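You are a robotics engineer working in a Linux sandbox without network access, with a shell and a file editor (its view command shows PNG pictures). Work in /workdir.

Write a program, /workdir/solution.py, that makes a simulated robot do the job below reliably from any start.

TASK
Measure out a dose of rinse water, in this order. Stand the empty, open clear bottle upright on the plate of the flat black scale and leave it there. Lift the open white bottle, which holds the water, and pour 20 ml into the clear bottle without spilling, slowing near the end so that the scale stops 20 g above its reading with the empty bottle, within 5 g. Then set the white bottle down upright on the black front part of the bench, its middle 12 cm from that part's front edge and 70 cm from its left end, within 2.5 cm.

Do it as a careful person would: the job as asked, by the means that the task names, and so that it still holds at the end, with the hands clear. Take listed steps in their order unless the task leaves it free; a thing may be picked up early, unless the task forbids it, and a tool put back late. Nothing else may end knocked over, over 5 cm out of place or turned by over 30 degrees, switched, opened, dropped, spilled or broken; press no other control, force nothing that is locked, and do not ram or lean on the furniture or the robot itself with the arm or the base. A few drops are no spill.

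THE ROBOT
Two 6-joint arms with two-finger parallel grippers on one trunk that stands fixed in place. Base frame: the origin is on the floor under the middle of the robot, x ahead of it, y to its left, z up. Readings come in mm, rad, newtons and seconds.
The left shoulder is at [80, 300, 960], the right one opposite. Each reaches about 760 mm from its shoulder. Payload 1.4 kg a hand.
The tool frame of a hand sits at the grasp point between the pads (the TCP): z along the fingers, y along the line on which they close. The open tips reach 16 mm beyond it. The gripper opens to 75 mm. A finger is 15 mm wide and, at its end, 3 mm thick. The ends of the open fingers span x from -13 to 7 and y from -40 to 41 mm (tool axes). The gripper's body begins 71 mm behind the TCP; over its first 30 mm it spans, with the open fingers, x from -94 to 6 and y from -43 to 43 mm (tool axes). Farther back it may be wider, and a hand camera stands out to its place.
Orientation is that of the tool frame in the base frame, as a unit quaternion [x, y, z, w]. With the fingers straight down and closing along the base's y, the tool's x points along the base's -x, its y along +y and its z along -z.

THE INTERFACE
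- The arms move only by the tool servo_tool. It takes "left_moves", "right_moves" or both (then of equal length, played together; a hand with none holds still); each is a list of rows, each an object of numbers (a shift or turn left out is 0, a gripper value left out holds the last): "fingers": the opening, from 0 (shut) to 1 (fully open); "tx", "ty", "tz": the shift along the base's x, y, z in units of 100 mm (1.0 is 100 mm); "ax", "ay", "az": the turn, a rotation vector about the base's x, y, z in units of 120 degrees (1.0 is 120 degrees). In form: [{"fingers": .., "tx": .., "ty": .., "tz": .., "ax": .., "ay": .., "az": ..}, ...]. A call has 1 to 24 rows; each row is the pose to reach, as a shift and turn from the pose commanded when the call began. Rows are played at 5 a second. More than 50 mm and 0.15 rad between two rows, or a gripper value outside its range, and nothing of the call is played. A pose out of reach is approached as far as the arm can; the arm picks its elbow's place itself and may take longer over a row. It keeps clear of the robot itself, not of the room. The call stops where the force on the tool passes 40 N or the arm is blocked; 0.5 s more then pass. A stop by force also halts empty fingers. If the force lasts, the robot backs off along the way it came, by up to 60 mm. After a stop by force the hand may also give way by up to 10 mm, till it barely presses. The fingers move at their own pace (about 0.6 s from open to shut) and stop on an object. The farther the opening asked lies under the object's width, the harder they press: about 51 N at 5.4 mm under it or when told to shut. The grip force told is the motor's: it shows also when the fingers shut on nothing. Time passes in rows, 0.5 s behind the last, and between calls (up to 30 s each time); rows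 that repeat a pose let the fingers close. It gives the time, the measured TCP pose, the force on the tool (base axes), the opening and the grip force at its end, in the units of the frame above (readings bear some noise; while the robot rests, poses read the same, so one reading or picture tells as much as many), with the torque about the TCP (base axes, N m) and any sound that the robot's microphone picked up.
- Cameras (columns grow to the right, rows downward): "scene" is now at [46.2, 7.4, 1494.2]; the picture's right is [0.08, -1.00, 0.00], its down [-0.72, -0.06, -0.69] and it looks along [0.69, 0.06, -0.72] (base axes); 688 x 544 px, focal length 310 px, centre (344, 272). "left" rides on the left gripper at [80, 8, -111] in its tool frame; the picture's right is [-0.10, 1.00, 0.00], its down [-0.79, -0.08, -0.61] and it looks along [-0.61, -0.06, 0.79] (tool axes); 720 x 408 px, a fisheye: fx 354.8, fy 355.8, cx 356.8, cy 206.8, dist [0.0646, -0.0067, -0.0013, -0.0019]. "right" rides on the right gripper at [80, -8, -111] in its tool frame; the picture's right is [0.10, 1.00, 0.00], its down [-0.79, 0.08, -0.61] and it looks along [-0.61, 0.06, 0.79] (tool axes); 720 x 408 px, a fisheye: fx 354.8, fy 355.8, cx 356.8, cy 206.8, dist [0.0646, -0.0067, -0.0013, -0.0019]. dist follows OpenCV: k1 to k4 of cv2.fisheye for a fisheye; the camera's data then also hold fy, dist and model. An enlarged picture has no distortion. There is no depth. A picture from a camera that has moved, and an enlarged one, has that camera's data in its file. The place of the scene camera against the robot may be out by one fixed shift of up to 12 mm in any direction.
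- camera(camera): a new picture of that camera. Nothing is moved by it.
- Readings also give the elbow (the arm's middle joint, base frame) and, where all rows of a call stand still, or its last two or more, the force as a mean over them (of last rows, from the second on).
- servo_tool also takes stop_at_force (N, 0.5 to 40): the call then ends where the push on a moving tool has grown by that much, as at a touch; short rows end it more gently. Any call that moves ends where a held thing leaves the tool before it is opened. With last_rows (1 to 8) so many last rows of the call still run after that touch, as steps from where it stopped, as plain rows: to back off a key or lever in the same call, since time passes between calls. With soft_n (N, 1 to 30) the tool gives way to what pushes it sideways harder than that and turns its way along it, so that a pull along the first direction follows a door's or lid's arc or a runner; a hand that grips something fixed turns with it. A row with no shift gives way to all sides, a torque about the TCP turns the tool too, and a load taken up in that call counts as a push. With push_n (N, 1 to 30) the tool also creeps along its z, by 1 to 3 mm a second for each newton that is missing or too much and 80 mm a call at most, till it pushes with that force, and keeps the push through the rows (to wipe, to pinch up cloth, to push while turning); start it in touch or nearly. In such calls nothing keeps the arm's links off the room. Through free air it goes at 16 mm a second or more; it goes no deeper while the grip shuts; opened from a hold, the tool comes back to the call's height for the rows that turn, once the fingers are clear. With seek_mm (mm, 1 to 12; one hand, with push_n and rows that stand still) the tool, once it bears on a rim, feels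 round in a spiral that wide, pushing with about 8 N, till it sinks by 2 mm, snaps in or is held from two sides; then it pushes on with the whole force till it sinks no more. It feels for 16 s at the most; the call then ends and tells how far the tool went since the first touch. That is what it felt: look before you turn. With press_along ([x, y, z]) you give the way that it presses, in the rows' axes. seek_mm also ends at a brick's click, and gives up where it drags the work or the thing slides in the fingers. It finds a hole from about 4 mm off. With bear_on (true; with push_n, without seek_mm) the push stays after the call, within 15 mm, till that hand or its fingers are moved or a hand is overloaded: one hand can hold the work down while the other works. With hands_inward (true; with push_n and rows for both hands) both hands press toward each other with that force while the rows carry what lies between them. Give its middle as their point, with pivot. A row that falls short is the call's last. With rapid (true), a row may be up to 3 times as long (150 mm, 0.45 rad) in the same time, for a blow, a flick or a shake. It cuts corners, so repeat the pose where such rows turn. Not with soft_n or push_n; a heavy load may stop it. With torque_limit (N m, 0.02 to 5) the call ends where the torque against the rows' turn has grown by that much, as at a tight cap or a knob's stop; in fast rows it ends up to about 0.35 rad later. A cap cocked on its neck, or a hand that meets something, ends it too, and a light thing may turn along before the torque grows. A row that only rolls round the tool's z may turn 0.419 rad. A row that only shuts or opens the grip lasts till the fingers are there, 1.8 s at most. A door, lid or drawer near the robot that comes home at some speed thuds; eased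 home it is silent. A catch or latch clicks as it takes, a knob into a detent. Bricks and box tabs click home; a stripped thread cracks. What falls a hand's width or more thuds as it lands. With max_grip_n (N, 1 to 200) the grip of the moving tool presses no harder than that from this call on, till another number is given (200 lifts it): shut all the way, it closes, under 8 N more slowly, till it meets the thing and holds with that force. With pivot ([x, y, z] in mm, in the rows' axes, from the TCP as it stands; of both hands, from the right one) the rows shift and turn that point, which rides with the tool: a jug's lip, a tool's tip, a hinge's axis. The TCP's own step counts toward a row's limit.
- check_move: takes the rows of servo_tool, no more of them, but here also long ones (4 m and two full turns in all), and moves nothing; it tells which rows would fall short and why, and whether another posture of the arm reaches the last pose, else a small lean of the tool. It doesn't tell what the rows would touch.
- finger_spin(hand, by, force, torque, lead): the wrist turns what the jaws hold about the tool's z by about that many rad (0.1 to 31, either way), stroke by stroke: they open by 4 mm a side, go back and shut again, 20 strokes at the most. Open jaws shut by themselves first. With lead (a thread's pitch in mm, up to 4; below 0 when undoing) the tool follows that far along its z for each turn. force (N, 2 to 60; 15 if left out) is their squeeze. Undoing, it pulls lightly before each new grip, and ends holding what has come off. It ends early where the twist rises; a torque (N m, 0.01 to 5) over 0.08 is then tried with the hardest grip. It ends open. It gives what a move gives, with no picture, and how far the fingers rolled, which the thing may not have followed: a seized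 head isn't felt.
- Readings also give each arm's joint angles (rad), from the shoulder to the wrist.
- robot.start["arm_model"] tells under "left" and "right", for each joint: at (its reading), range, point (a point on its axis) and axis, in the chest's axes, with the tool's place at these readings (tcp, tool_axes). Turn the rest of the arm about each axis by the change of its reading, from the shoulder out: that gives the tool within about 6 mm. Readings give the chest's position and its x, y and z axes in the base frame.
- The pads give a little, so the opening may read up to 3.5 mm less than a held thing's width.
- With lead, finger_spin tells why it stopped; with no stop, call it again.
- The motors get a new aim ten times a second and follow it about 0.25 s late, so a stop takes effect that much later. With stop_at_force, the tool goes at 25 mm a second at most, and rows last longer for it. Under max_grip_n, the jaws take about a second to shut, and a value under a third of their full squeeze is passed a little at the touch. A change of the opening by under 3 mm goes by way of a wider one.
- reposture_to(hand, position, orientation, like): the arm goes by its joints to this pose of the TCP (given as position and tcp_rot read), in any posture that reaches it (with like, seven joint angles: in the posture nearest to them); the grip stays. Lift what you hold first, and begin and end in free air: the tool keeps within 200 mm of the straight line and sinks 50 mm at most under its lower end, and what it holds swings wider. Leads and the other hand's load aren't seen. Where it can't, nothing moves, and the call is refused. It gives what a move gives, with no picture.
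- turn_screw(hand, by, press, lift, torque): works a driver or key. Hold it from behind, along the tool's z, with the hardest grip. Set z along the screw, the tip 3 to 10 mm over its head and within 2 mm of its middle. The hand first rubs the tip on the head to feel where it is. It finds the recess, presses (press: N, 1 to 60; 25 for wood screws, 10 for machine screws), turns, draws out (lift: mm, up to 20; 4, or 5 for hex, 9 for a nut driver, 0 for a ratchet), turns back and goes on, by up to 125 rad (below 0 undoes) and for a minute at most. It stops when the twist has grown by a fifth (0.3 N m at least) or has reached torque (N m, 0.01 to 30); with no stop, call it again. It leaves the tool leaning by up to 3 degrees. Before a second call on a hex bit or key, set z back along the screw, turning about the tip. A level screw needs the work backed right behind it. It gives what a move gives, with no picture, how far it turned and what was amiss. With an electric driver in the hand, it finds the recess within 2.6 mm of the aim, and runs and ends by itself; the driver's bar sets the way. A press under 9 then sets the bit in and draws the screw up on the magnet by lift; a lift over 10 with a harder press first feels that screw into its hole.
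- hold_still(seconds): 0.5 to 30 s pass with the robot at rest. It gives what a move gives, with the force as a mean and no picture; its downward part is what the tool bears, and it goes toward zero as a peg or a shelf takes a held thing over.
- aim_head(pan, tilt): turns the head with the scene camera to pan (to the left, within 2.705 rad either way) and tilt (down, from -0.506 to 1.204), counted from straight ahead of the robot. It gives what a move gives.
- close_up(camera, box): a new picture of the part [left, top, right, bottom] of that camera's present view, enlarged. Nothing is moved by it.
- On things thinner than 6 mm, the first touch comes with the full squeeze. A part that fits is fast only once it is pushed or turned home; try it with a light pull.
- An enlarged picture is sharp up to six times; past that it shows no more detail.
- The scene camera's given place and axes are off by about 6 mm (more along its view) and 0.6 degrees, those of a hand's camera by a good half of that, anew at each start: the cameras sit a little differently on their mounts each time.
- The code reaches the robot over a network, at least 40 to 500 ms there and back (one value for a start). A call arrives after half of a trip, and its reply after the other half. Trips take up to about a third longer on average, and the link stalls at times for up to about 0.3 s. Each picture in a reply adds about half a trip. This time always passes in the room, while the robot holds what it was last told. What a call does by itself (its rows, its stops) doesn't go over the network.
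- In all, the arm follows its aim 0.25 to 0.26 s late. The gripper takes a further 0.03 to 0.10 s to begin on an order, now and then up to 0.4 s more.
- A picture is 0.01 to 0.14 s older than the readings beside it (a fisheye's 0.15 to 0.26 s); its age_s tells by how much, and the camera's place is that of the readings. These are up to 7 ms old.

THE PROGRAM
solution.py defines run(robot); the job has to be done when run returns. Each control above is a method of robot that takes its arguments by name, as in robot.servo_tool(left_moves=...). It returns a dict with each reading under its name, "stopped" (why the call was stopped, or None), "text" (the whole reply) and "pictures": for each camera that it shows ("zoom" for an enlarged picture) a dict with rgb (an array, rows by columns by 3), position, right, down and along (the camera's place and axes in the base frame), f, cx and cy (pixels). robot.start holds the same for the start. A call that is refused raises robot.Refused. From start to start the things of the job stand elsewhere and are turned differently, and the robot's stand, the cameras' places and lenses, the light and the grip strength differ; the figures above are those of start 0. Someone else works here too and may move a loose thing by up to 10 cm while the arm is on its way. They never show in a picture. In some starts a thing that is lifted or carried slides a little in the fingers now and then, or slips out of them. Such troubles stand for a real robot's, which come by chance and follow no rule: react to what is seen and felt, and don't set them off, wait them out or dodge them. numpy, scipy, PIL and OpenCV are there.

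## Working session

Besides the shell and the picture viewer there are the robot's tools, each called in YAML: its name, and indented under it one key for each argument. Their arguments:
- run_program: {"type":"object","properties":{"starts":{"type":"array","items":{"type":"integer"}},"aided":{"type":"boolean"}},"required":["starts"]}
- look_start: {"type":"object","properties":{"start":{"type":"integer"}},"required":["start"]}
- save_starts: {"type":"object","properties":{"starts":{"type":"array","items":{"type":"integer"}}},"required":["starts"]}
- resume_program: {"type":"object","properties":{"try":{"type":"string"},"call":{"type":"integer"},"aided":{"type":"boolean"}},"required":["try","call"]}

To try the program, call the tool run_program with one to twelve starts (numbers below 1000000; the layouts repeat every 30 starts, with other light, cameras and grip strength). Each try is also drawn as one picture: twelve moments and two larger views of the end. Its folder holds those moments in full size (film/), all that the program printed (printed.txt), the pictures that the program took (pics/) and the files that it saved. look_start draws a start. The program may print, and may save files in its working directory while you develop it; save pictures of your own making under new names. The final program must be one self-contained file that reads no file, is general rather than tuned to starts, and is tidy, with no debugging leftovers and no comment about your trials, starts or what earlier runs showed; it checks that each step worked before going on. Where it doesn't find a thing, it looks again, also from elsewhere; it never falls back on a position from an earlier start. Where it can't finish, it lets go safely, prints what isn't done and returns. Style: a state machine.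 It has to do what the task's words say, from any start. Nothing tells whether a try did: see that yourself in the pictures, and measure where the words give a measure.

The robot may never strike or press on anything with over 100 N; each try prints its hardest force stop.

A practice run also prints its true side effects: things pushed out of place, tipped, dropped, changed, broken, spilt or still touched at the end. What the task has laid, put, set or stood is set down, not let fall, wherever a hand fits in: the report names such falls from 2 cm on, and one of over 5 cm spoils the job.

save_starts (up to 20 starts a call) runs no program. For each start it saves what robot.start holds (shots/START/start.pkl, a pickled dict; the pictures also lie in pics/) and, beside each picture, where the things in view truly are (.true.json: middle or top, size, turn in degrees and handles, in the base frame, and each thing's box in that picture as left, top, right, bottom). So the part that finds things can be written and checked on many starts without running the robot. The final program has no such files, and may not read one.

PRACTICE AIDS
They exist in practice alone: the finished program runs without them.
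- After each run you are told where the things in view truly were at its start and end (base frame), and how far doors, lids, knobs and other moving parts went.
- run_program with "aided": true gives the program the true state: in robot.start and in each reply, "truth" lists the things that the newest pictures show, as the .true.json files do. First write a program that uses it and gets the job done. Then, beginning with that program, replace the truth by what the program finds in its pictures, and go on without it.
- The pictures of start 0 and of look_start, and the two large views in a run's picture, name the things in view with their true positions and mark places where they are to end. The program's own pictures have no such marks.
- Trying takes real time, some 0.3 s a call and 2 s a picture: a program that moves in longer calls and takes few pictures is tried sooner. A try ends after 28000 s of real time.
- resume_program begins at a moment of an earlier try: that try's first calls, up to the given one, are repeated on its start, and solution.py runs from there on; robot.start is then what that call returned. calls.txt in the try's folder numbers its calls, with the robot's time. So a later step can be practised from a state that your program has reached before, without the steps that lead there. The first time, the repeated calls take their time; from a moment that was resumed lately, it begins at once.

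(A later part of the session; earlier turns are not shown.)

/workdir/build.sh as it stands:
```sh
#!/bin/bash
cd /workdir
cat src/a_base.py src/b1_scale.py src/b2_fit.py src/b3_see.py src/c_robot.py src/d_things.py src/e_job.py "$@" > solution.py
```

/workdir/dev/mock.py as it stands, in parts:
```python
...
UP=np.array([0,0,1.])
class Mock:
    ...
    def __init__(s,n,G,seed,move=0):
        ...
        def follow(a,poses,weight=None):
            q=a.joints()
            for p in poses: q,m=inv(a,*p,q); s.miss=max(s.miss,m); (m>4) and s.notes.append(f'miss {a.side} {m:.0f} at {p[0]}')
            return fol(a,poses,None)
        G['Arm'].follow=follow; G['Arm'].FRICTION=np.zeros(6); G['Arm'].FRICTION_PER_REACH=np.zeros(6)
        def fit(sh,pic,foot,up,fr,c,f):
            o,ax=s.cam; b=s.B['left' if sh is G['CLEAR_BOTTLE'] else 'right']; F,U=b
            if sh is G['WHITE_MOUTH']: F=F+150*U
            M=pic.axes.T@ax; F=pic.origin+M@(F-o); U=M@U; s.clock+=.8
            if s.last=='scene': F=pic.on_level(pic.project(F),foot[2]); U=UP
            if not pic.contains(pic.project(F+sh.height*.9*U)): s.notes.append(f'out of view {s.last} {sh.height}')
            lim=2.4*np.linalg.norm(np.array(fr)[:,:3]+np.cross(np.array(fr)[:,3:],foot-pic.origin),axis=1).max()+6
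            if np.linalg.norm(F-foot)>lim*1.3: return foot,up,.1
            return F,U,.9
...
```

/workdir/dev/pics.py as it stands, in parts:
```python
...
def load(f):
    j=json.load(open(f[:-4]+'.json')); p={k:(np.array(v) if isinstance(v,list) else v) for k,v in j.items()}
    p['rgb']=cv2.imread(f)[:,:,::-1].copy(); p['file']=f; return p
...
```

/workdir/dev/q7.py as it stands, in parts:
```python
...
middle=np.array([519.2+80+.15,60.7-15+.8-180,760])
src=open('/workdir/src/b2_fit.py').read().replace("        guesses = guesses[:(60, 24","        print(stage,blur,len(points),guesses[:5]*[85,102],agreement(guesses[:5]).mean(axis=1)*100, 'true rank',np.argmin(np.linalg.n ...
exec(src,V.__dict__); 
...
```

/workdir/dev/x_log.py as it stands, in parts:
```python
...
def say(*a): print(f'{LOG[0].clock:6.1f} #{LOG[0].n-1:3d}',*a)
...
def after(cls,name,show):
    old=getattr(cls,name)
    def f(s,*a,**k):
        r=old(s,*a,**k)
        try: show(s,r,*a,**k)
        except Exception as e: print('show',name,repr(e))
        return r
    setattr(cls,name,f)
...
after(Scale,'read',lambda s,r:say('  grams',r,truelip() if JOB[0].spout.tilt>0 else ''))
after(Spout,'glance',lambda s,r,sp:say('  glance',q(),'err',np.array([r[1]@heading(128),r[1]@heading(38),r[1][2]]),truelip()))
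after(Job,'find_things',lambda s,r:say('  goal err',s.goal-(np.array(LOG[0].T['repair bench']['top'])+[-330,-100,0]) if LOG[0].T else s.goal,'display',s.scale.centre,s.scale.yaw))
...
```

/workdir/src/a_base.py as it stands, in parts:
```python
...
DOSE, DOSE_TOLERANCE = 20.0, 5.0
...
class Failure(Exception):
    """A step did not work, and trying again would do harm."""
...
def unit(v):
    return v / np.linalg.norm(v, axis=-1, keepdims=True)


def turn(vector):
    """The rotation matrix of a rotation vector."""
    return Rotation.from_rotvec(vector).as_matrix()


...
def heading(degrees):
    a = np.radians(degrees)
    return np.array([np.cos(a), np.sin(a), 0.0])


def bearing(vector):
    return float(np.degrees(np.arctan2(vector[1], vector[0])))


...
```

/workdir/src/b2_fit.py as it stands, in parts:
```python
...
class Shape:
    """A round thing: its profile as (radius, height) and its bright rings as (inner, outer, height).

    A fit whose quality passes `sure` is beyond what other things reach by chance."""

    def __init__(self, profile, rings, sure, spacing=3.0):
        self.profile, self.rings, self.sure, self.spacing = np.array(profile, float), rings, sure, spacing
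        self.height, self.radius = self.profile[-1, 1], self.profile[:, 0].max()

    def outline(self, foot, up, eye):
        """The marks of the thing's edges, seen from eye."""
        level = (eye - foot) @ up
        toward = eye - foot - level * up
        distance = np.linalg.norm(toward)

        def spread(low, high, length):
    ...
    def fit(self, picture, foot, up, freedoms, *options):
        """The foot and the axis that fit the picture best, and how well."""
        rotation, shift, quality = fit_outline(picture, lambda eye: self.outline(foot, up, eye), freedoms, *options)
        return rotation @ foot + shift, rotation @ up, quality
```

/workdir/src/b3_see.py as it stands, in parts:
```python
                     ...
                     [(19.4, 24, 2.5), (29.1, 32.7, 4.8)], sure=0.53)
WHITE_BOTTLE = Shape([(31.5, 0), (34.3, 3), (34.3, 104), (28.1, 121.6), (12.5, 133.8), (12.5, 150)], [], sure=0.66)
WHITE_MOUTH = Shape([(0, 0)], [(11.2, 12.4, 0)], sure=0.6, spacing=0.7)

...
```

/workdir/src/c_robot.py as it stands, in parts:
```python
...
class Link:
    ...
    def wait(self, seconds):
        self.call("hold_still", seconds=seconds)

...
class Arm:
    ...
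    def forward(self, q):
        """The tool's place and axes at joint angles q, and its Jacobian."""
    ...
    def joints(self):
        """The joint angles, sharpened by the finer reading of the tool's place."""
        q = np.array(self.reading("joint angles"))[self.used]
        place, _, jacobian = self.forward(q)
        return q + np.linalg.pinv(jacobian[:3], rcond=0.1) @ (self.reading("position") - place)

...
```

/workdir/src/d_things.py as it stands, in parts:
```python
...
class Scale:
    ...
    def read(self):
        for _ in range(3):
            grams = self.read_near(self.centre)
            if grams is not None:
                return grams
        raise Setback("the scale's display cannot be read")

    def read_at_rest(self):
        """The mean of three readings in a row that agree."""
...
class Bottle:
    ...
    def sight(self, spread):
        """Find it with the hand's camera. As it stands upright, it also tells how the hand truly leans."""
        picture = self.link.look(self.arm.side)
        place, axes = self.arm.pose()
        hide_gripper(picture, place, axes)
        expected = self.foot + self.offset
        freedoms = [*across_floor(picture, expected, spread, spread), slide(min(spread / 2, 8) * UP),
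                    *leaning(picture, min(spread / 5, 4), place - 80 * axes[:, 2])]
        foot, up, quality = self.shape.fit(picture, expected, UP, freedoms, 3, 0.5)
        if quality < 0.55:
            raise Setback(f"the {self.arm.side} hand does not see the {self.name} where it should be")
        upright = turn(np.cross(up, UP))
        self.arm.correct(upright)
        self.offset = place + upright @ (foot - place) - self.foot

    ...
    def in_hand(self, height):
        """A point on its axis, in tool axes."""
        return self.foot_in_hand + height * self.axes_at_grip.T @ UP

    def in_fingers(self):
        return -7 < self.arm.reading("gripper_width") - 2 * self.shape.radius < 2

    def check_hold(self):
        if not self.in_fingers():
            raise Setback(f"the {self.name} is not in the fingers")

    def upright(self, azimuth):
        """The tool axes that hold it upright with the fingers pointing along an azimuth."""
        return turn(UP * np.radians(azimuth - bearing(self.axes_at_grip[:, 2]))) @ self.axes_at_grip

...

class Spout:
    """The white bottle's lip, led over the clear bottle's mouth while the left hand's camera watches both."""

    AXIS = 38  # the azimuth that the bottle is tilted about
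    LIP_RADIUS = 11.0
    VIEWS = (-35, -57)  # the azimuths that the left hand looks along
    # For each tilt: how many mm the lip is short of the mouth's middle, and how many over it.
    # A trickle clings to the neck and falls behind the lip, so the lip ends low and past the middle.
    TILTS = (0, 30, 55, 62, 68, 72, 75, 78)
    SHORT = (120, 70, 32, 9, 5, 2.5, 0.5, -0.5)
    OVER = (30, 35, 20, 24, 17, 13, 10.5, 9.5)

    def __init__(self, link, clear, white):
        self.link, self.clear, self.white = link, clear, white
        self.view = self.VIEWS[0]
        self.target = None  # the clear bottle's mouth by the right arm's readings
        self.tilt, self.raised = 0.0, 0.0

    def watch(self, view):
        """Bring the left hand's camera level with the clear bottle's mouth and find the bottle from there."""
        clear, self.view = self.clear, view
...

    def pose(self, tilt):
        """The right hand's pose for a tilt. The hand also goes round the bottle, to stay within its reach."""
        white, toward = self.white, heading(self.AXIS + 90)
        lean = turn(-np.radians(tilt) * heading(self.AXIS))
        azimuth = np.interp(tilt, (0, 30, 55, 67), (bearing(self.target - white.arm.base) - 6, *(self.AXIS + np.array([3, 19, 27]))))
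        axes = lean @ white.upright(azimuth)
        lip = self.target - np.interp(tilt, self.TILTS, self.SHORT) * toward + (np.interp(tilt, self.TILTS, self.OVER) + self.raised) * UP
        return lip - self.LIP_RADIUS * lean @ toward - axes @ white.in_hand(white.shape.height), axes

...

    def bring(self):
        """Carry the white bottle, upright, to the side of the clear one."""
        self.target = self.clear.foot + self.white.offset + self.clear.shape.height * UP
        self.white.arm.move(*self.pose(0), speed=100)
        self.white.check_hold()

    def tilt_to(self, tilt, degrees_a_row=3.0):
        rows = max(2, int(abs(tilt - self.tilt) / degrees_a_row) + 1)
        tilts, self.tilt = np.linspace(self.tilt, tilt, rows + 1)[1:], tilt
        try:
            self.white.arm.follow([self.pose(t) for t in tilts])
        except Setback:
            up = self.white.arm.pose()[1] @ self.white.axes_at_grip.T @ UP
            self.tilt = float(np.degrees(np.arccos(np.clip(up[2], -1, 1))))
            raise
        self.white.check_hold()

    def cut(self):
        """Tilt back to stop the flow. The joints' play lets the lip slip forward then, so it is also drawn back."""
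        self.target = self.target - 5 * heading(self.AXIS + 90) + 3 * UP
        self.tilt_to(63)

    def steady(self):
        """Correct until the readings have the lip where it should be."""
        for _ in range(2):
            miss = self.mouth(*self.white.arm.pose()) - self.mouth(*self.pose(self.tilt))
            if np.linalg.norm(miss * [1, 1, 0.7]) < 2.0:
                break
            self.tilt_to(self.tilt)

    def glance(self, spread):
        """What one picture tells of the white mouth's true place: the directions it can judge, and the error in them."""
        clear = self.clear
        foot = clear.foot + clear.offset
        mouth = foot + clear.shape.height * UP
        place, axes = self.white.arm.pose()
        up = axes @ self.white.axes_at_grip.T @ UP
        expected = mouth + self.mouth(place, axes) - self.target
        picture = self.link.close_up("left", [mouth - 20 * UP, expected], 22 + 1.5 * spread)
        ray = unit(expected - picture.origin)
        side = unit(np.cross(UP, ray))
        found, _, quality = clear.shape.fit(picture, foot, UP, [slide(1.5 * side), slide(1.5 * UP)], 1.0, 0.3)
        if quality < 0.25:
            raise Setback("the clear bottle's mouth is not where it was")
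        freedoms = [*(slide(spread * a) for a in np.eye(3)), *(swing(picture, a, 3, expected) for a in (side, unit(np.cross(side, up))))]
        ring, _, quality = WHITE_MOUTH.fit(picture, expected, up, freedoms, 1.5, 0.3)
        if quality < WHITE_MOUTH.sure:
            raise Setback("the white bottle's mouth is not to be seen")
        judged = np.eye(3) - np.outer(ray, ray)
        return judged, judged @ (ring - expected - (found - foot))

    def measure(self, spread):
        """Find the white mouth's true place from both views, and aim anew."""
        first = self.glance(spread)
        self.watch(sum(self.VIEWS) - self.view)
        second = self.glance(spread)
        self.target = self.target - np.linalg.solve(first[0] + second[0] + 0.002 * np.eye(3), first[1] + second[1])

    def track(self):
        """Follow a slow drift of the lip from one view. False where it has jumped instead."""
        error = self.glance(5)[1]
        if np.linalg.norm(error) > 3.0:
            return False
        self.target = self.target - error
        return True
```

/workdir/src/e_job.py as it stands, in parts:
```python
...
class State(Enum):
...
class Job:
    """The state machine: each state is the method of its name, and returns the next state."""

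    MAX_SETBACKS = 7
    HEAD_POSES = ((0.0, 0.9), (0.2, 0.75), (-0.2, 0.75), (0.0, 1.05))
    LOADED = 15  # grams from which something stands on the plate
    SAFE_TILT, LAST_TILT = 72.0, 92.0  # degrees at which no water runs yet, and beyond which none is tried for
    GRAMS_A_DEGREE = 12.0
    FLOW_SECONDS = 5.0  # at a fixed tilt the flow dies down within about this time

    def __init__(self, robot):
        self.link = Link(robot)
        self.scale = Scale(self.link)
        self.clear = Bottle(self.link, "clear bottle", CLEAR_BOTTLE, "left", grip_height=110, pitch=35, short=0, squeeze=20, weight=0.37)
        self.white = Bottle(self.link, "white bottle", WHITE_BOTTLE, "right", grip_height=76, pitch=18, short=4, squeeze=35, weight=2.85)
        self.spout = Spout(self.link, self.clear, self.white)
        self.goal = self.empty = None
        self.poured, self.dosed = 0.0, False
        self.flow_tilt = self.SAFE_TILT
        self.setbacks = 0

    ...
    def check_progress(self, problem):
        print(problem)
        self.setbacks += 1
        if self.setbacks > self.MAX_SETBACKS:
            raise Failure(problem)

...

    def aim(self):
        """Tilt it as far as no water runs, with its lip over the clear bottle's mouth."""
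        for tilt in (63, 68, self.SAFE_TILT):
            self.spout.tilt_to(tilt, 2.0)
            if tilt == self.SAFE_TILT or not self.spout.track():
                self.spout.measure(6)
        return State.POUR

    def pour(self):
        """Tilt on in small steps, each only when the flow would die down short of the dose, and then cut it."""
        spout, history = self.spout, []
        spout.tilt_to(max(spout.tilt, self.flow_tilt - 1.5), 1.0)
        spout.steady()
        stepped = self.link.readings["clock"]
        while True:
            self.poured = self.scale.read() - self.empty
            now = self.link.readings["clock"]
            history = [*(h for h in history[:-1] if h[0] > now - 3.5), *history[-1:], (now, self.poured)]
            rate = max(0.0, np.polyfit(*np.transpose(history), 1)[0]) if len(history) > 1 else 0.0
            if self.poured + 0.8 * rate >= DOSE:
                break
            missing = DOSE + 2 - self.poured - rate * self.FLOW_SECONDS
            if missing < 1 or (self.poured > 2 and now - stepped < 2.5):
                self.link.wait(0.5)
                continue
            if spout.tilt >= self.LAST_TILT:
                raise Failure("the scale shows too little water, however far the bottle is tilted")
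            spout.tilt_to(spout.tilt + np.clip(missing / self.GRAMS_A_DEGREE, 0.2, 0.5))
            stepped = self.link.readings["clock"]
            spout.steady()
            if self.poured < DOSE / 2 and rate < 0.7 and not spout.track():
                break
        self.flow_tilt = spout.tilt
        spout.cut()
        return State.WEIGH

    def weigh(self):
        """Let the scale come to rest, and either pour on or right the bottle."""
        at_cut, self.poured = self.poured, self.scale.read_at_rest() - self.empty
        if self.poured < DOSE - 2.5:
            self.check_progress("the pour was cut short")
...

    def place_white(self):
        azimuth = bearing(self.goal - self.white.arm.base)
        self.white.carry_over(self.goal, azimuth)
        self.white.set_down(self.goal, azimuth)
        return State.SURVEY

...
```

```bash
cd /workdir; python - <<'E'
s=open('src/d_things.py').read()
old=s[s.index("class Spout:"):s.index("    def __init__(self, link, clear, white):")]
s=s.replace(old,'''class Spout:
    """The white bottle's lip, led over the clear bottle's mouth while the left hand's camera watches both."""

    AXIS = 38  # the azimuth that the bottle is tilted about
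    TOWARD, ASIDE = heading(AXIS + 90), heading(AXIS)
    LIP_RADIUS = 11.0
    VIEWS = (-35, -57)  # the azimuths that the left hand looks along
    # The lip's way: for each tilt, how many mm it is past the mouth's middle, aside of it and over it.
    # A trickle clings to the neck and falls behind the lip while a stream shoots ahead, so the way ends low.
    WAY = np.array([(0, -120, 0, 30), (30, -70, 0, 35), (55, -32, 0, 20), (62, -9, 0, 24), (68, -5, 2, 17),
                    (72, -2, 3, 13), (74, 0.5, 1.5, 10), (78, 0.5, 0, 7.5)])

''')
old=s[s.index("    def pose(self, tilt):"):s.index("    def bring(self):")]
s=s.replace(old,'''    def lip_goal(self, tilt):
        past, aside, over = (np.interp(tilt, self.WAY[:, 0], column) for column in self.WAY.T[1:])
        return self.target + past * self.TOWARD + aside * self.ASIDE + (over + self.raised) * UP

    def pose(self, tilt):
        """The right hand's pose for a tilt. The hand also goes round the bottle, to stay within its reach."""
        white, lean = self.white, turn(-np.radians(tilt) * self.ASIDE)
        first = bearing(self.target - white.arm.base) - 6
        axes = lean @ white.upright(np.interp(tilt, (0, 30, 55, 67), (first, self.AXIS + 3, self.AXIS + 19, self.AXIS + 27)))
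        mouth = self.lip_goal(tilt) - self.LIP_RADIUS * lean @ self.TOWARD
        return mouth - axes @ white.in_hand(white.shape.height), axes

    def mouth(self):
        """The white mouth's middle and axis, by the readings."""
        place, axes = self.white.arm.pose()
        return place + axes @ self.white.in_hand(self.white.shape.height), axes @ self.white.axes_at_grip.T @ UP

    def lip(self):
        """The white mouth's lowest point, by the readings."""
        middle, up = self.mouth()
        return middle + self.LIP_RADIUS * unit(up[2] * up - UP)

    def true_tilt(self):
        return float(np.degrees(np.arccos(np.clip(self.mouth()[1][2], -1, 1))))

''')
old=s[s.index("    def tilt_to(self"):s.index("    def glance(self")]
s=s.replace(old,'''    def tilt_to(self, tilt, degrees_a_row=3.0):
        """Lead the lip along its way with the whole arm."""
        rows = max(2, int(abs(tilt - self.tilt) / degrees_a_row) + 1)
        tilts, self.tilt = np.linspace(self.tilt, tilt, rows + 1)[1:], tilt
        try:
            self.white.arm.follow([self.pose(t) for t in tilts])
        except Setback:
            self.tilt = self.true_tilt()
            raise
        self.white.check_hold()

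    def steady(self):
        """Correct with the whole arm until the readings have the lip where it should be."""
        for _ in range(4):
            if np.linalg.norm((self.lip_goal(self.tilt) - self.lip()) * [1, 1, 0.4]) < 1.3:
                break
            self.tilt_to(self.tilt)

    def creep_to(self, tilt, degrees_a_row=0.5):
        """Tilt with the wrist alone, as the large joints move only in jerks.

        Its roll sets the tilt. Its pitch and its yaw are worked only when the lip strays in height or lengthwise."""
        arm, lip = self.white.arm, self.lip()
        q = arm.joints()
        place, _, jacobian = arm.forward(q)
        shifts = jacobian[:3] + np.cross(jacobian[3:].T, lip - place).T
        effects = np.array([UP @ shifts, self.TOWARD @ shifts, -np.degrees(self.ASIDE @ jacobian[3:])])[:, 3:]
        miss = self.lip_goal(tilt) - lip
        wanted = np.array([UP @ miss, self.TOWARD @ miss, tilt - self.true_tilt()])
        left_by_roll = wanted - effects[:, 2] * wanted[2] / effects[2, 2]
        worked = np.append(np.abs(left_by_roll[:2]) > 1.3, True)
        turns = np.zeros(6)
        turns[3:][worked] = np.linalg.solve(effects[np.ix_(worked, worked)], wanted[worked])
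        rows, self.tilt = max(2, int(abs(wanted[2]) / degrees_a_row) + 1), tilt
        arm.follow([arm.forward(q + turns * (row + 1) / rows)[:2] for row in range(rows)])
        self.white.check_hold()

    def cut(self):
        """Stop the flow, with the lip still over the mouth for the last drops."""
        self.creep_to(self.tilt - 5, 5)

    def draw_back(self, tilt):
        """Tilt back with the whole arm. The joints' play lets the lip slip forward then, so it is also drawn away."""
        self.target = self.target - 5 * self.TOWARD + 3 * UP
        self.tilt_to(tilt)

''')
s=s.replace('''        place, axes = self.white.arm.pose()
        up = axes @ self.white.axes_at_grip.T @ UP
        expected = mouth + self.mouth(place, axes) - self.target
''','''        middle, up = self.mouth()
        expected = mouth + middle - self.target
''')
s=s.replace('''        self.target = self.target - error
        return True''','''        self.target = self.target - error
        return abs((self.lip_goal(self.tilt) - self.lip()) @ self.ASIDE) < 3.0''')
s=s.replace('''False where it has jumped instead.''','''False where it has jumped or strayed aside.''')
s=s.replace('''self.shape.fit(picture, expected, UP, freedoms, 3, 0.5)
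        if quality < 0.55:''','''self.shape.fit(picture, expected, UP, freedoms, 3, 0.5, self.shape.reversed_worth)
        if quality < 0.6:''')
s=s.replace("true_tilt","read_tilt")
open('src/d_things.py','w').write(s)

s=open('src/b2_fit.py').read()
s=s.replace('''    A fit whose quality passes `sure` is beyond what other things reach by chance."""

    def __init__(self, profile, rings, sure, spacing=3.0):
        self.profile, self.rings, self.sure, self.spacing = np.array(profile, float), rings, sure, spacing
''','''    A fit whose quality passes `sure` is beyond what other things reach by chance. `reversed_worth` is
    for views from the side, where a shaded thing may be darker than what lies behind it."""

    def __init__(self, profile, rings, sure, spacing=3.0, reversed_worth=-1.0):
        self.profile, self.rings = np.array(profile, float), rings
        self.sure, self.spacing, self.reversed_worth = sure, spacing, reversed_worth
''')
open('src/b2_fit.py','w').write(s)
s=open('src/b3_see.py').read()
s=s.replace("(12.5, 150)], [], sure=0.66)","(12.5, 150)],\n                     [], sure=0.66, reversed_worth=0.3)")
open('src/b3_see.py','w').write(s)

s=open('src/e_job.py').read()
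old=s[s.index("    def aim(self):"):s.index("    def place_white(self):")]
s=s.replace(old,'''    def aim(self):
        """Tilt it as far as no water runs, with its lip over the clear bottle's mouth."""
        for tilt in (63, 68, self.SAFE_TILT):
            self.spout.tilt_to(tilt, 2.0)
            if tilt == self.SAFE_TILT or not self.spout.track():
                self.spout.measure(6)
        self.spout.steady()
        return State.POUR

    def pour(self):
        self.spout.creep_to(self.first_tilt)
        try:
            self.dose()
        finally:
            self.first_tilt = max(self.first_tilt, self.spout.tilt - 1.5)
            self.spout.cut()
        return State.WEIGH

    def dose(self):
        """Tilt on in small steps, smaller near the end, each only when the flow would die down short of the dose."""
        spout, history = self.spout, []
        stepped = self.link.readings["clock"]
        while True:
            self.poured = self.scale.read() - self.empty
            now = self.link.readings["clock"]
            history = [*(h for h in history[:-1] if h[0] > now - 3.5), *history[-1:], (now, self.poured)]
            rate = max(0.0, np.polyfit(*np.transpose(history), 1)[0]) if len(history) > 1 else 0.0
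            if self.poured + 0.8 * rate >= DOSE:
                return
            missing = DOSE + 2 - self.poured - rate * self.FLOW_SECONDS
            if missing < 1 or (self.poured > 2 and now - stepped < 2.5):
                self.link.wait(0.5)
                continue
            if spout.tilt >= self.LAST_TILT:
                raise Failure("the scale shows too little water, however far the bottle is tilted")
            spout.creep_to(spout.tilt + np.clip(missing / 2 / self.GRAMS_A_DEGREE, 0.15, 0.35))
            stepped = self.link.readings["clock"]
            if self.poured < DOSE / 2 and rate < 0.7 and not spout.track():
                return

    def weigh(self):
        """Let the scale come to rest, and either pour on or right the bottle."""
        at_cut, self.poured = self.poured, self.scale.read_at_rest() - self.empty
        if self.poured < DOSE - 2.5:
            self.check_progress("the pour was cut short")
            if at_cut > self.poured + 5:  # the bottles have touched
                self.spout.raised += 2
            self.spout.draw_back(63)
            return State.AIM
        self.dosed = True
        self.spout.draw_back(0)
        return State.PLACE_WHITE

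''')
s=s.replace("        self.flow_tilt = self.SAFE_TILT\n","        self.first_tilt = self.SAFE_TILT + 2\n").replace("MAX_SETBACKS = 7","MAX_SETBACKS = 10")
s=s.replace("""in_fingers():
            self.spout.tilt_to(0)""","""in_fingers():
            self.spout.draw_back(0)""")
open('src/e_job.py','w').write(s)

s=open('dev/x_log.py').read()
s=s.replace("after(Spout,'glance'","""def lipmiss(s):
    m=s.lip()-s.target; return np.array([m@s.TOWARD,m@s.ASIDE,m[2]])
_creep=Spout.creep_to
def creep(s,t,*a):
    q0=s.white.arm.joints(); a0=s.white.arm.aim; _creep(s,t,*a)
    say('  creep %.2f read %.2f'%(t,s.read_tilt()),'lip',lipmiss(s),'daim',np.round(1000*(s.white.arm.aim-a0)).astype(int),'dq',np.round(1000*(s.white.arm.joints()-q0)).astype(int))
Spout.creep_to=creep
after(Spout,'steady',lambda s,r:say('  steady lip',lipmiss(s)))
after(Spout,'glance'""")
open('dev/x_log.py','w').write(s)
E
sed -n 30,200p dev/mock.py; python - <<'E'
import pickle,numpy as np
print(np.degrees(pickle.load(open('/workdir/shots/0/start.pkl','rb'))['arm_model']['right']['range']))
E
```

```text
            if np.linalg.norm(F-foot)>lim*1.3: return foot,up,.1
            return F,U,.9
        G['Shape'].fit=fit; G['find_fingers']=lambda *a:np.zeros(3); G['find_goal']=lambda p:s.goal+s.shift*[1,1,0]
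        G['find_display']=lambda *a:(s.disp+s.shift*[1,1,0],0.); G['read_display']=lambda *a:int(round((38+s.water+rng.normal(0,.5))*('left' not in s.held and s.B['left'][0][2]>770)))
    def true(s,h):
        p,R,_=s.A[h].forward(s.q[h]); return p+s.off[h],R@s.skew[h]
    def tick(s,dt):
        s.clock+=dt; F,U=s.B['right']; t=np.degrees(np.arccos(min(1,U[2]))); ex=12*(t-78.5)-s.water
        if ex>0:
            s.water+=ex*(1-np.exp(-dt/5.5)); d=s.G['unit'](-UP+U*U[2]); s.lip.append(F+150*U+11*d-s.B['left'][0]-179.8*UP)
    def rep(s,**k):
        r=dict(stopped=None,clock=s.clock,pictures={},**k); s.tick(.3)
        for h in s.q:
            q=s.q[h]; r.update({h+'_position':s.A[h].forward(q)[0],h+'_joint angles':list(np.insert(q,2,0)),h+'_gripper_width':s.w[h],h+'_grasp_force':0})
        return r
    def level(s,f): return 778 if abs(f[0]-s.disp[0]-98)<90 and abs(f[1]-s.disp[1])<85 else 760
    def servo_tool(s,left_moves=None,right_moves=None,**k):
        h,rows=('left',left_moves) if left_moves else ('right',right_moves); A=s.A[h]; assert 1<=len(rows)<=24
        p,R,_=A.forward(s.cmd[h]); a,Am=p,R
        for r in rows:
            b=p+100*np.array([r.get(x,0) for x in('tx','ty','tz')]); Bm=Rot.from_rotvec(np.radians(120)*np.array([r.get(x,0) for x in('ax','ay','az')])).as_matrix()@R
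            assert np.linalg.norm(b-a)<50 and Rot.from_matrix(Bm@Am.T).magnitude()<.15
            a,Am=b,Bm; s.q[h]=s.cmd[h]=A.inverse(a,Am,s.cmd[h])[0]; P,Q=s.true(h)
            if h in s.held:
                f,u=s.held[h]; F=P+Q@f; sink=s.level(F)-F[2]
                if sink>0 and (Q@u)[2]>.9: s.q[h]=A.inverse(a+sink*UP,Am,s.cmd[h])[0]; P,Q=s.true(h)
                s.B[h]=[P+Q@f,Q@u]
            elif s.move and h not in s.moved and np.linalg.norm((P-s.B[h][0])[:2])<s.move:
                s.moved.add(h); s.B[h][0]=s.B[h][0]+100*s.G['heading'](s.rng.uniform(-20,200)*(1 if h=='left' else -1)); s.notes.append(f'moved {h} to {s.B[h][0]}')
            for g,(F,U) in s.B.items():
                if g in s.held and g==h: continue
                for pt in ([0,39,16],[0,-39,16],[80,0,-111],[-94,0,-71],[0,0,-71]):
                    v=P+Q@pt-F; z=v@U; rad=np.linalg.norm(v-z*U); S=s.G['CLEAR_BOTTLE' if g=='left' else 'WHITE_BOTTLE']
                    if z<S.height+5: s.gap=min(s.gap,rad-np.interp(z,S.profile[:,1],S.profile[:,0]))
            s.tick(.2)
        s.tick(.5); f=rows[-1].get('fingers'); P,Q=s.true(h)
        if f==0:
            F,U=s.B[h]; v=Q.T@(F+(110 if h=='left' else 76)*U-P); s.notes.append(f'grip {h} {v}') if np.linalg.norm(v-[0,0,4*(h=='right')])>3 else 0
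            s.w[h]=66 if np.linalg.norm(v)<20 else 0
            if s.w[h]: s.held[h]=(Q.T@(F-P),Q.T@U)
        elif f==1:
            s.w[h]=75
            if s.held.pop(h,None): F=s.B[h][0]; s.B[h]=[np.array([*F[:2],s.level(F)]),UP]; (F[2]-s.level(F)>2) and s.notes.append(f'drop {F[2]-s.level(F):.0f}')
        return s.rep()
    def hold_still(s,seconds): s.tick(seconds); return s.rep()
    def aim_head(s,**k): return s.rep()
    def view(s,c):
        d=dict(s.start['pictures'][c]); s.last=c; s.pics+=1
        if c=='scene': s.cam=(np.array(d['position'])-s.shift,s.L.lenses[c].axes); return d
        o,m=s.L.mounts[c]; p,R,_=s.A[c].forward(s.q[c]); P,Q=s.true(c); s.cam=(P+Q@o,m@Q.T); ax=m@R.T
        d.update(position=p+R@o,right=ax[0],down=ax[1],along=ax[2]); return d
    def camera(s,camera): r=s.rep(); r['pictures']={camera:s.view(camera)}; return r
    def close_up(s,camera,box):
        H,W=s.start['pictures'][camera]['rgb'].shape[:2]; assert 0<=box[0]<box[2]<=W and 0<=box[1]<box[3]<=H,box
        r=s.rep(); r['pictures']={'zoom':s.view(camera)}; return r
if __name__=='__main__':
    seed,move=int(sys.argv[1]),int(sys.argv[2]); src=open('/workdir/solution.py').read().split('# ---- dev')[0]
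    for k,v in os.environ.items():
        if k.startswith('SUB'): src=src.replace(*v.split('=>'))
    for n in list(map(int,sys.argv[3:])) or range(30):
        G={'__name__':'x'}; exec(src,G); m=Mock(n,G,seed,move); out=io.StringIO()
        with contextlib.redirect_stdout(out): G['run'](m)
        lip=np.array(m.lip or [[0,0,0]]); notes=[x for x in m.notes if not x.startswith('miss')]+sorted([x for x in m.notes if x.startswith('miss')],key=lambda x:-float(x.split()[2]))[:1]
        print(n,f'{m.clock:.0f}s {m.pics}p water {m.water:.1f} goal {np.linalg.norm(m.B["right"][0]-m.goal):.0f} gap {m.gap:.1f} lip',lip.mean(0),'; '.join(notes),'|',' / '.join(out.getvalue().splitlines()[:-1] if 'Poured' in out.getvalue() else out.getvalue().splitlines())[:300])
[[-148.0001551   173.00002258]
 [ -88.0000148   118.00008495]
 [   0.            0.        ]
 [   2.00019566  175.00021824]
 [ -88.0000148    88.0000148 ]
 [   2.00019566  178.00022526]
 [-118.00008495  118.00008495]]
```

```bash
cd /workdir; sed -i "s/G\['find_display'\]=lambda \*a:(s.disp+s.shift\*\[1,1,0\],0.)/G['find_displays']=lambda *a:[(s.disp+s.shift*[1,1,0],0.)]/; s/def fit(sh,pic,foot,up,fr,c,f):/def fit(sh,pic,foot,up,fr,*o_):/" dev/mock.py; ./build.sh; time python dev/mock.py 1 0 0 3 6 9 12 15 18 21 25 28 2>&1 | cut -c1-250
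```

```text
0 246s 91p water 19.0 goal 2 gap 3.4 lip [-0.8 -0.2  7. ]  | 
3 249s 92p water 19.2 goal 0 gap 3.5 lip [ 0.1 -0.2  7. ]  | 
6 247s 92p water 20.1 goal 1 gap 3.9 lip [-0.5 -0.7  6.9]  | 
9 250s 94p water 21.1 goal 3 gap 3.6 lip [-0.4 -0.3  6.9]  | 
12 245s 91p water 20.5 goal 4 gap 4.2 lip [-0.6 -0.5  7. ]  | 
15 245s 91p water 19.7 goal 0 gap 4.2 lip [-0.2 -0.2  6.9]  | 
18 246s 90p water 20.4 goal 0 gap 4.7 lip [0.1 0.5 7. ]  | 
21 246s 90p water 19.6 goal 8 gap 4.4 lip [-0.2  0.1  6.9]  | 
25 249s 91p water 19.7 goal 1 gap 4.2 lip [ 0.1 -0.1  7. ] miss right 12 at [710.9  -5.4 960.9] | 
28 246s 91p water 19.9 goal 4 gap 4.6 lip [-0.2  0.2  6.9]  | 
real	0m20.538s
user	0m18.993s
sys	0m0.172s
```

```bash
cd /workdir; ./build.sh dev/x_log.py
```

```text
(no output)
```

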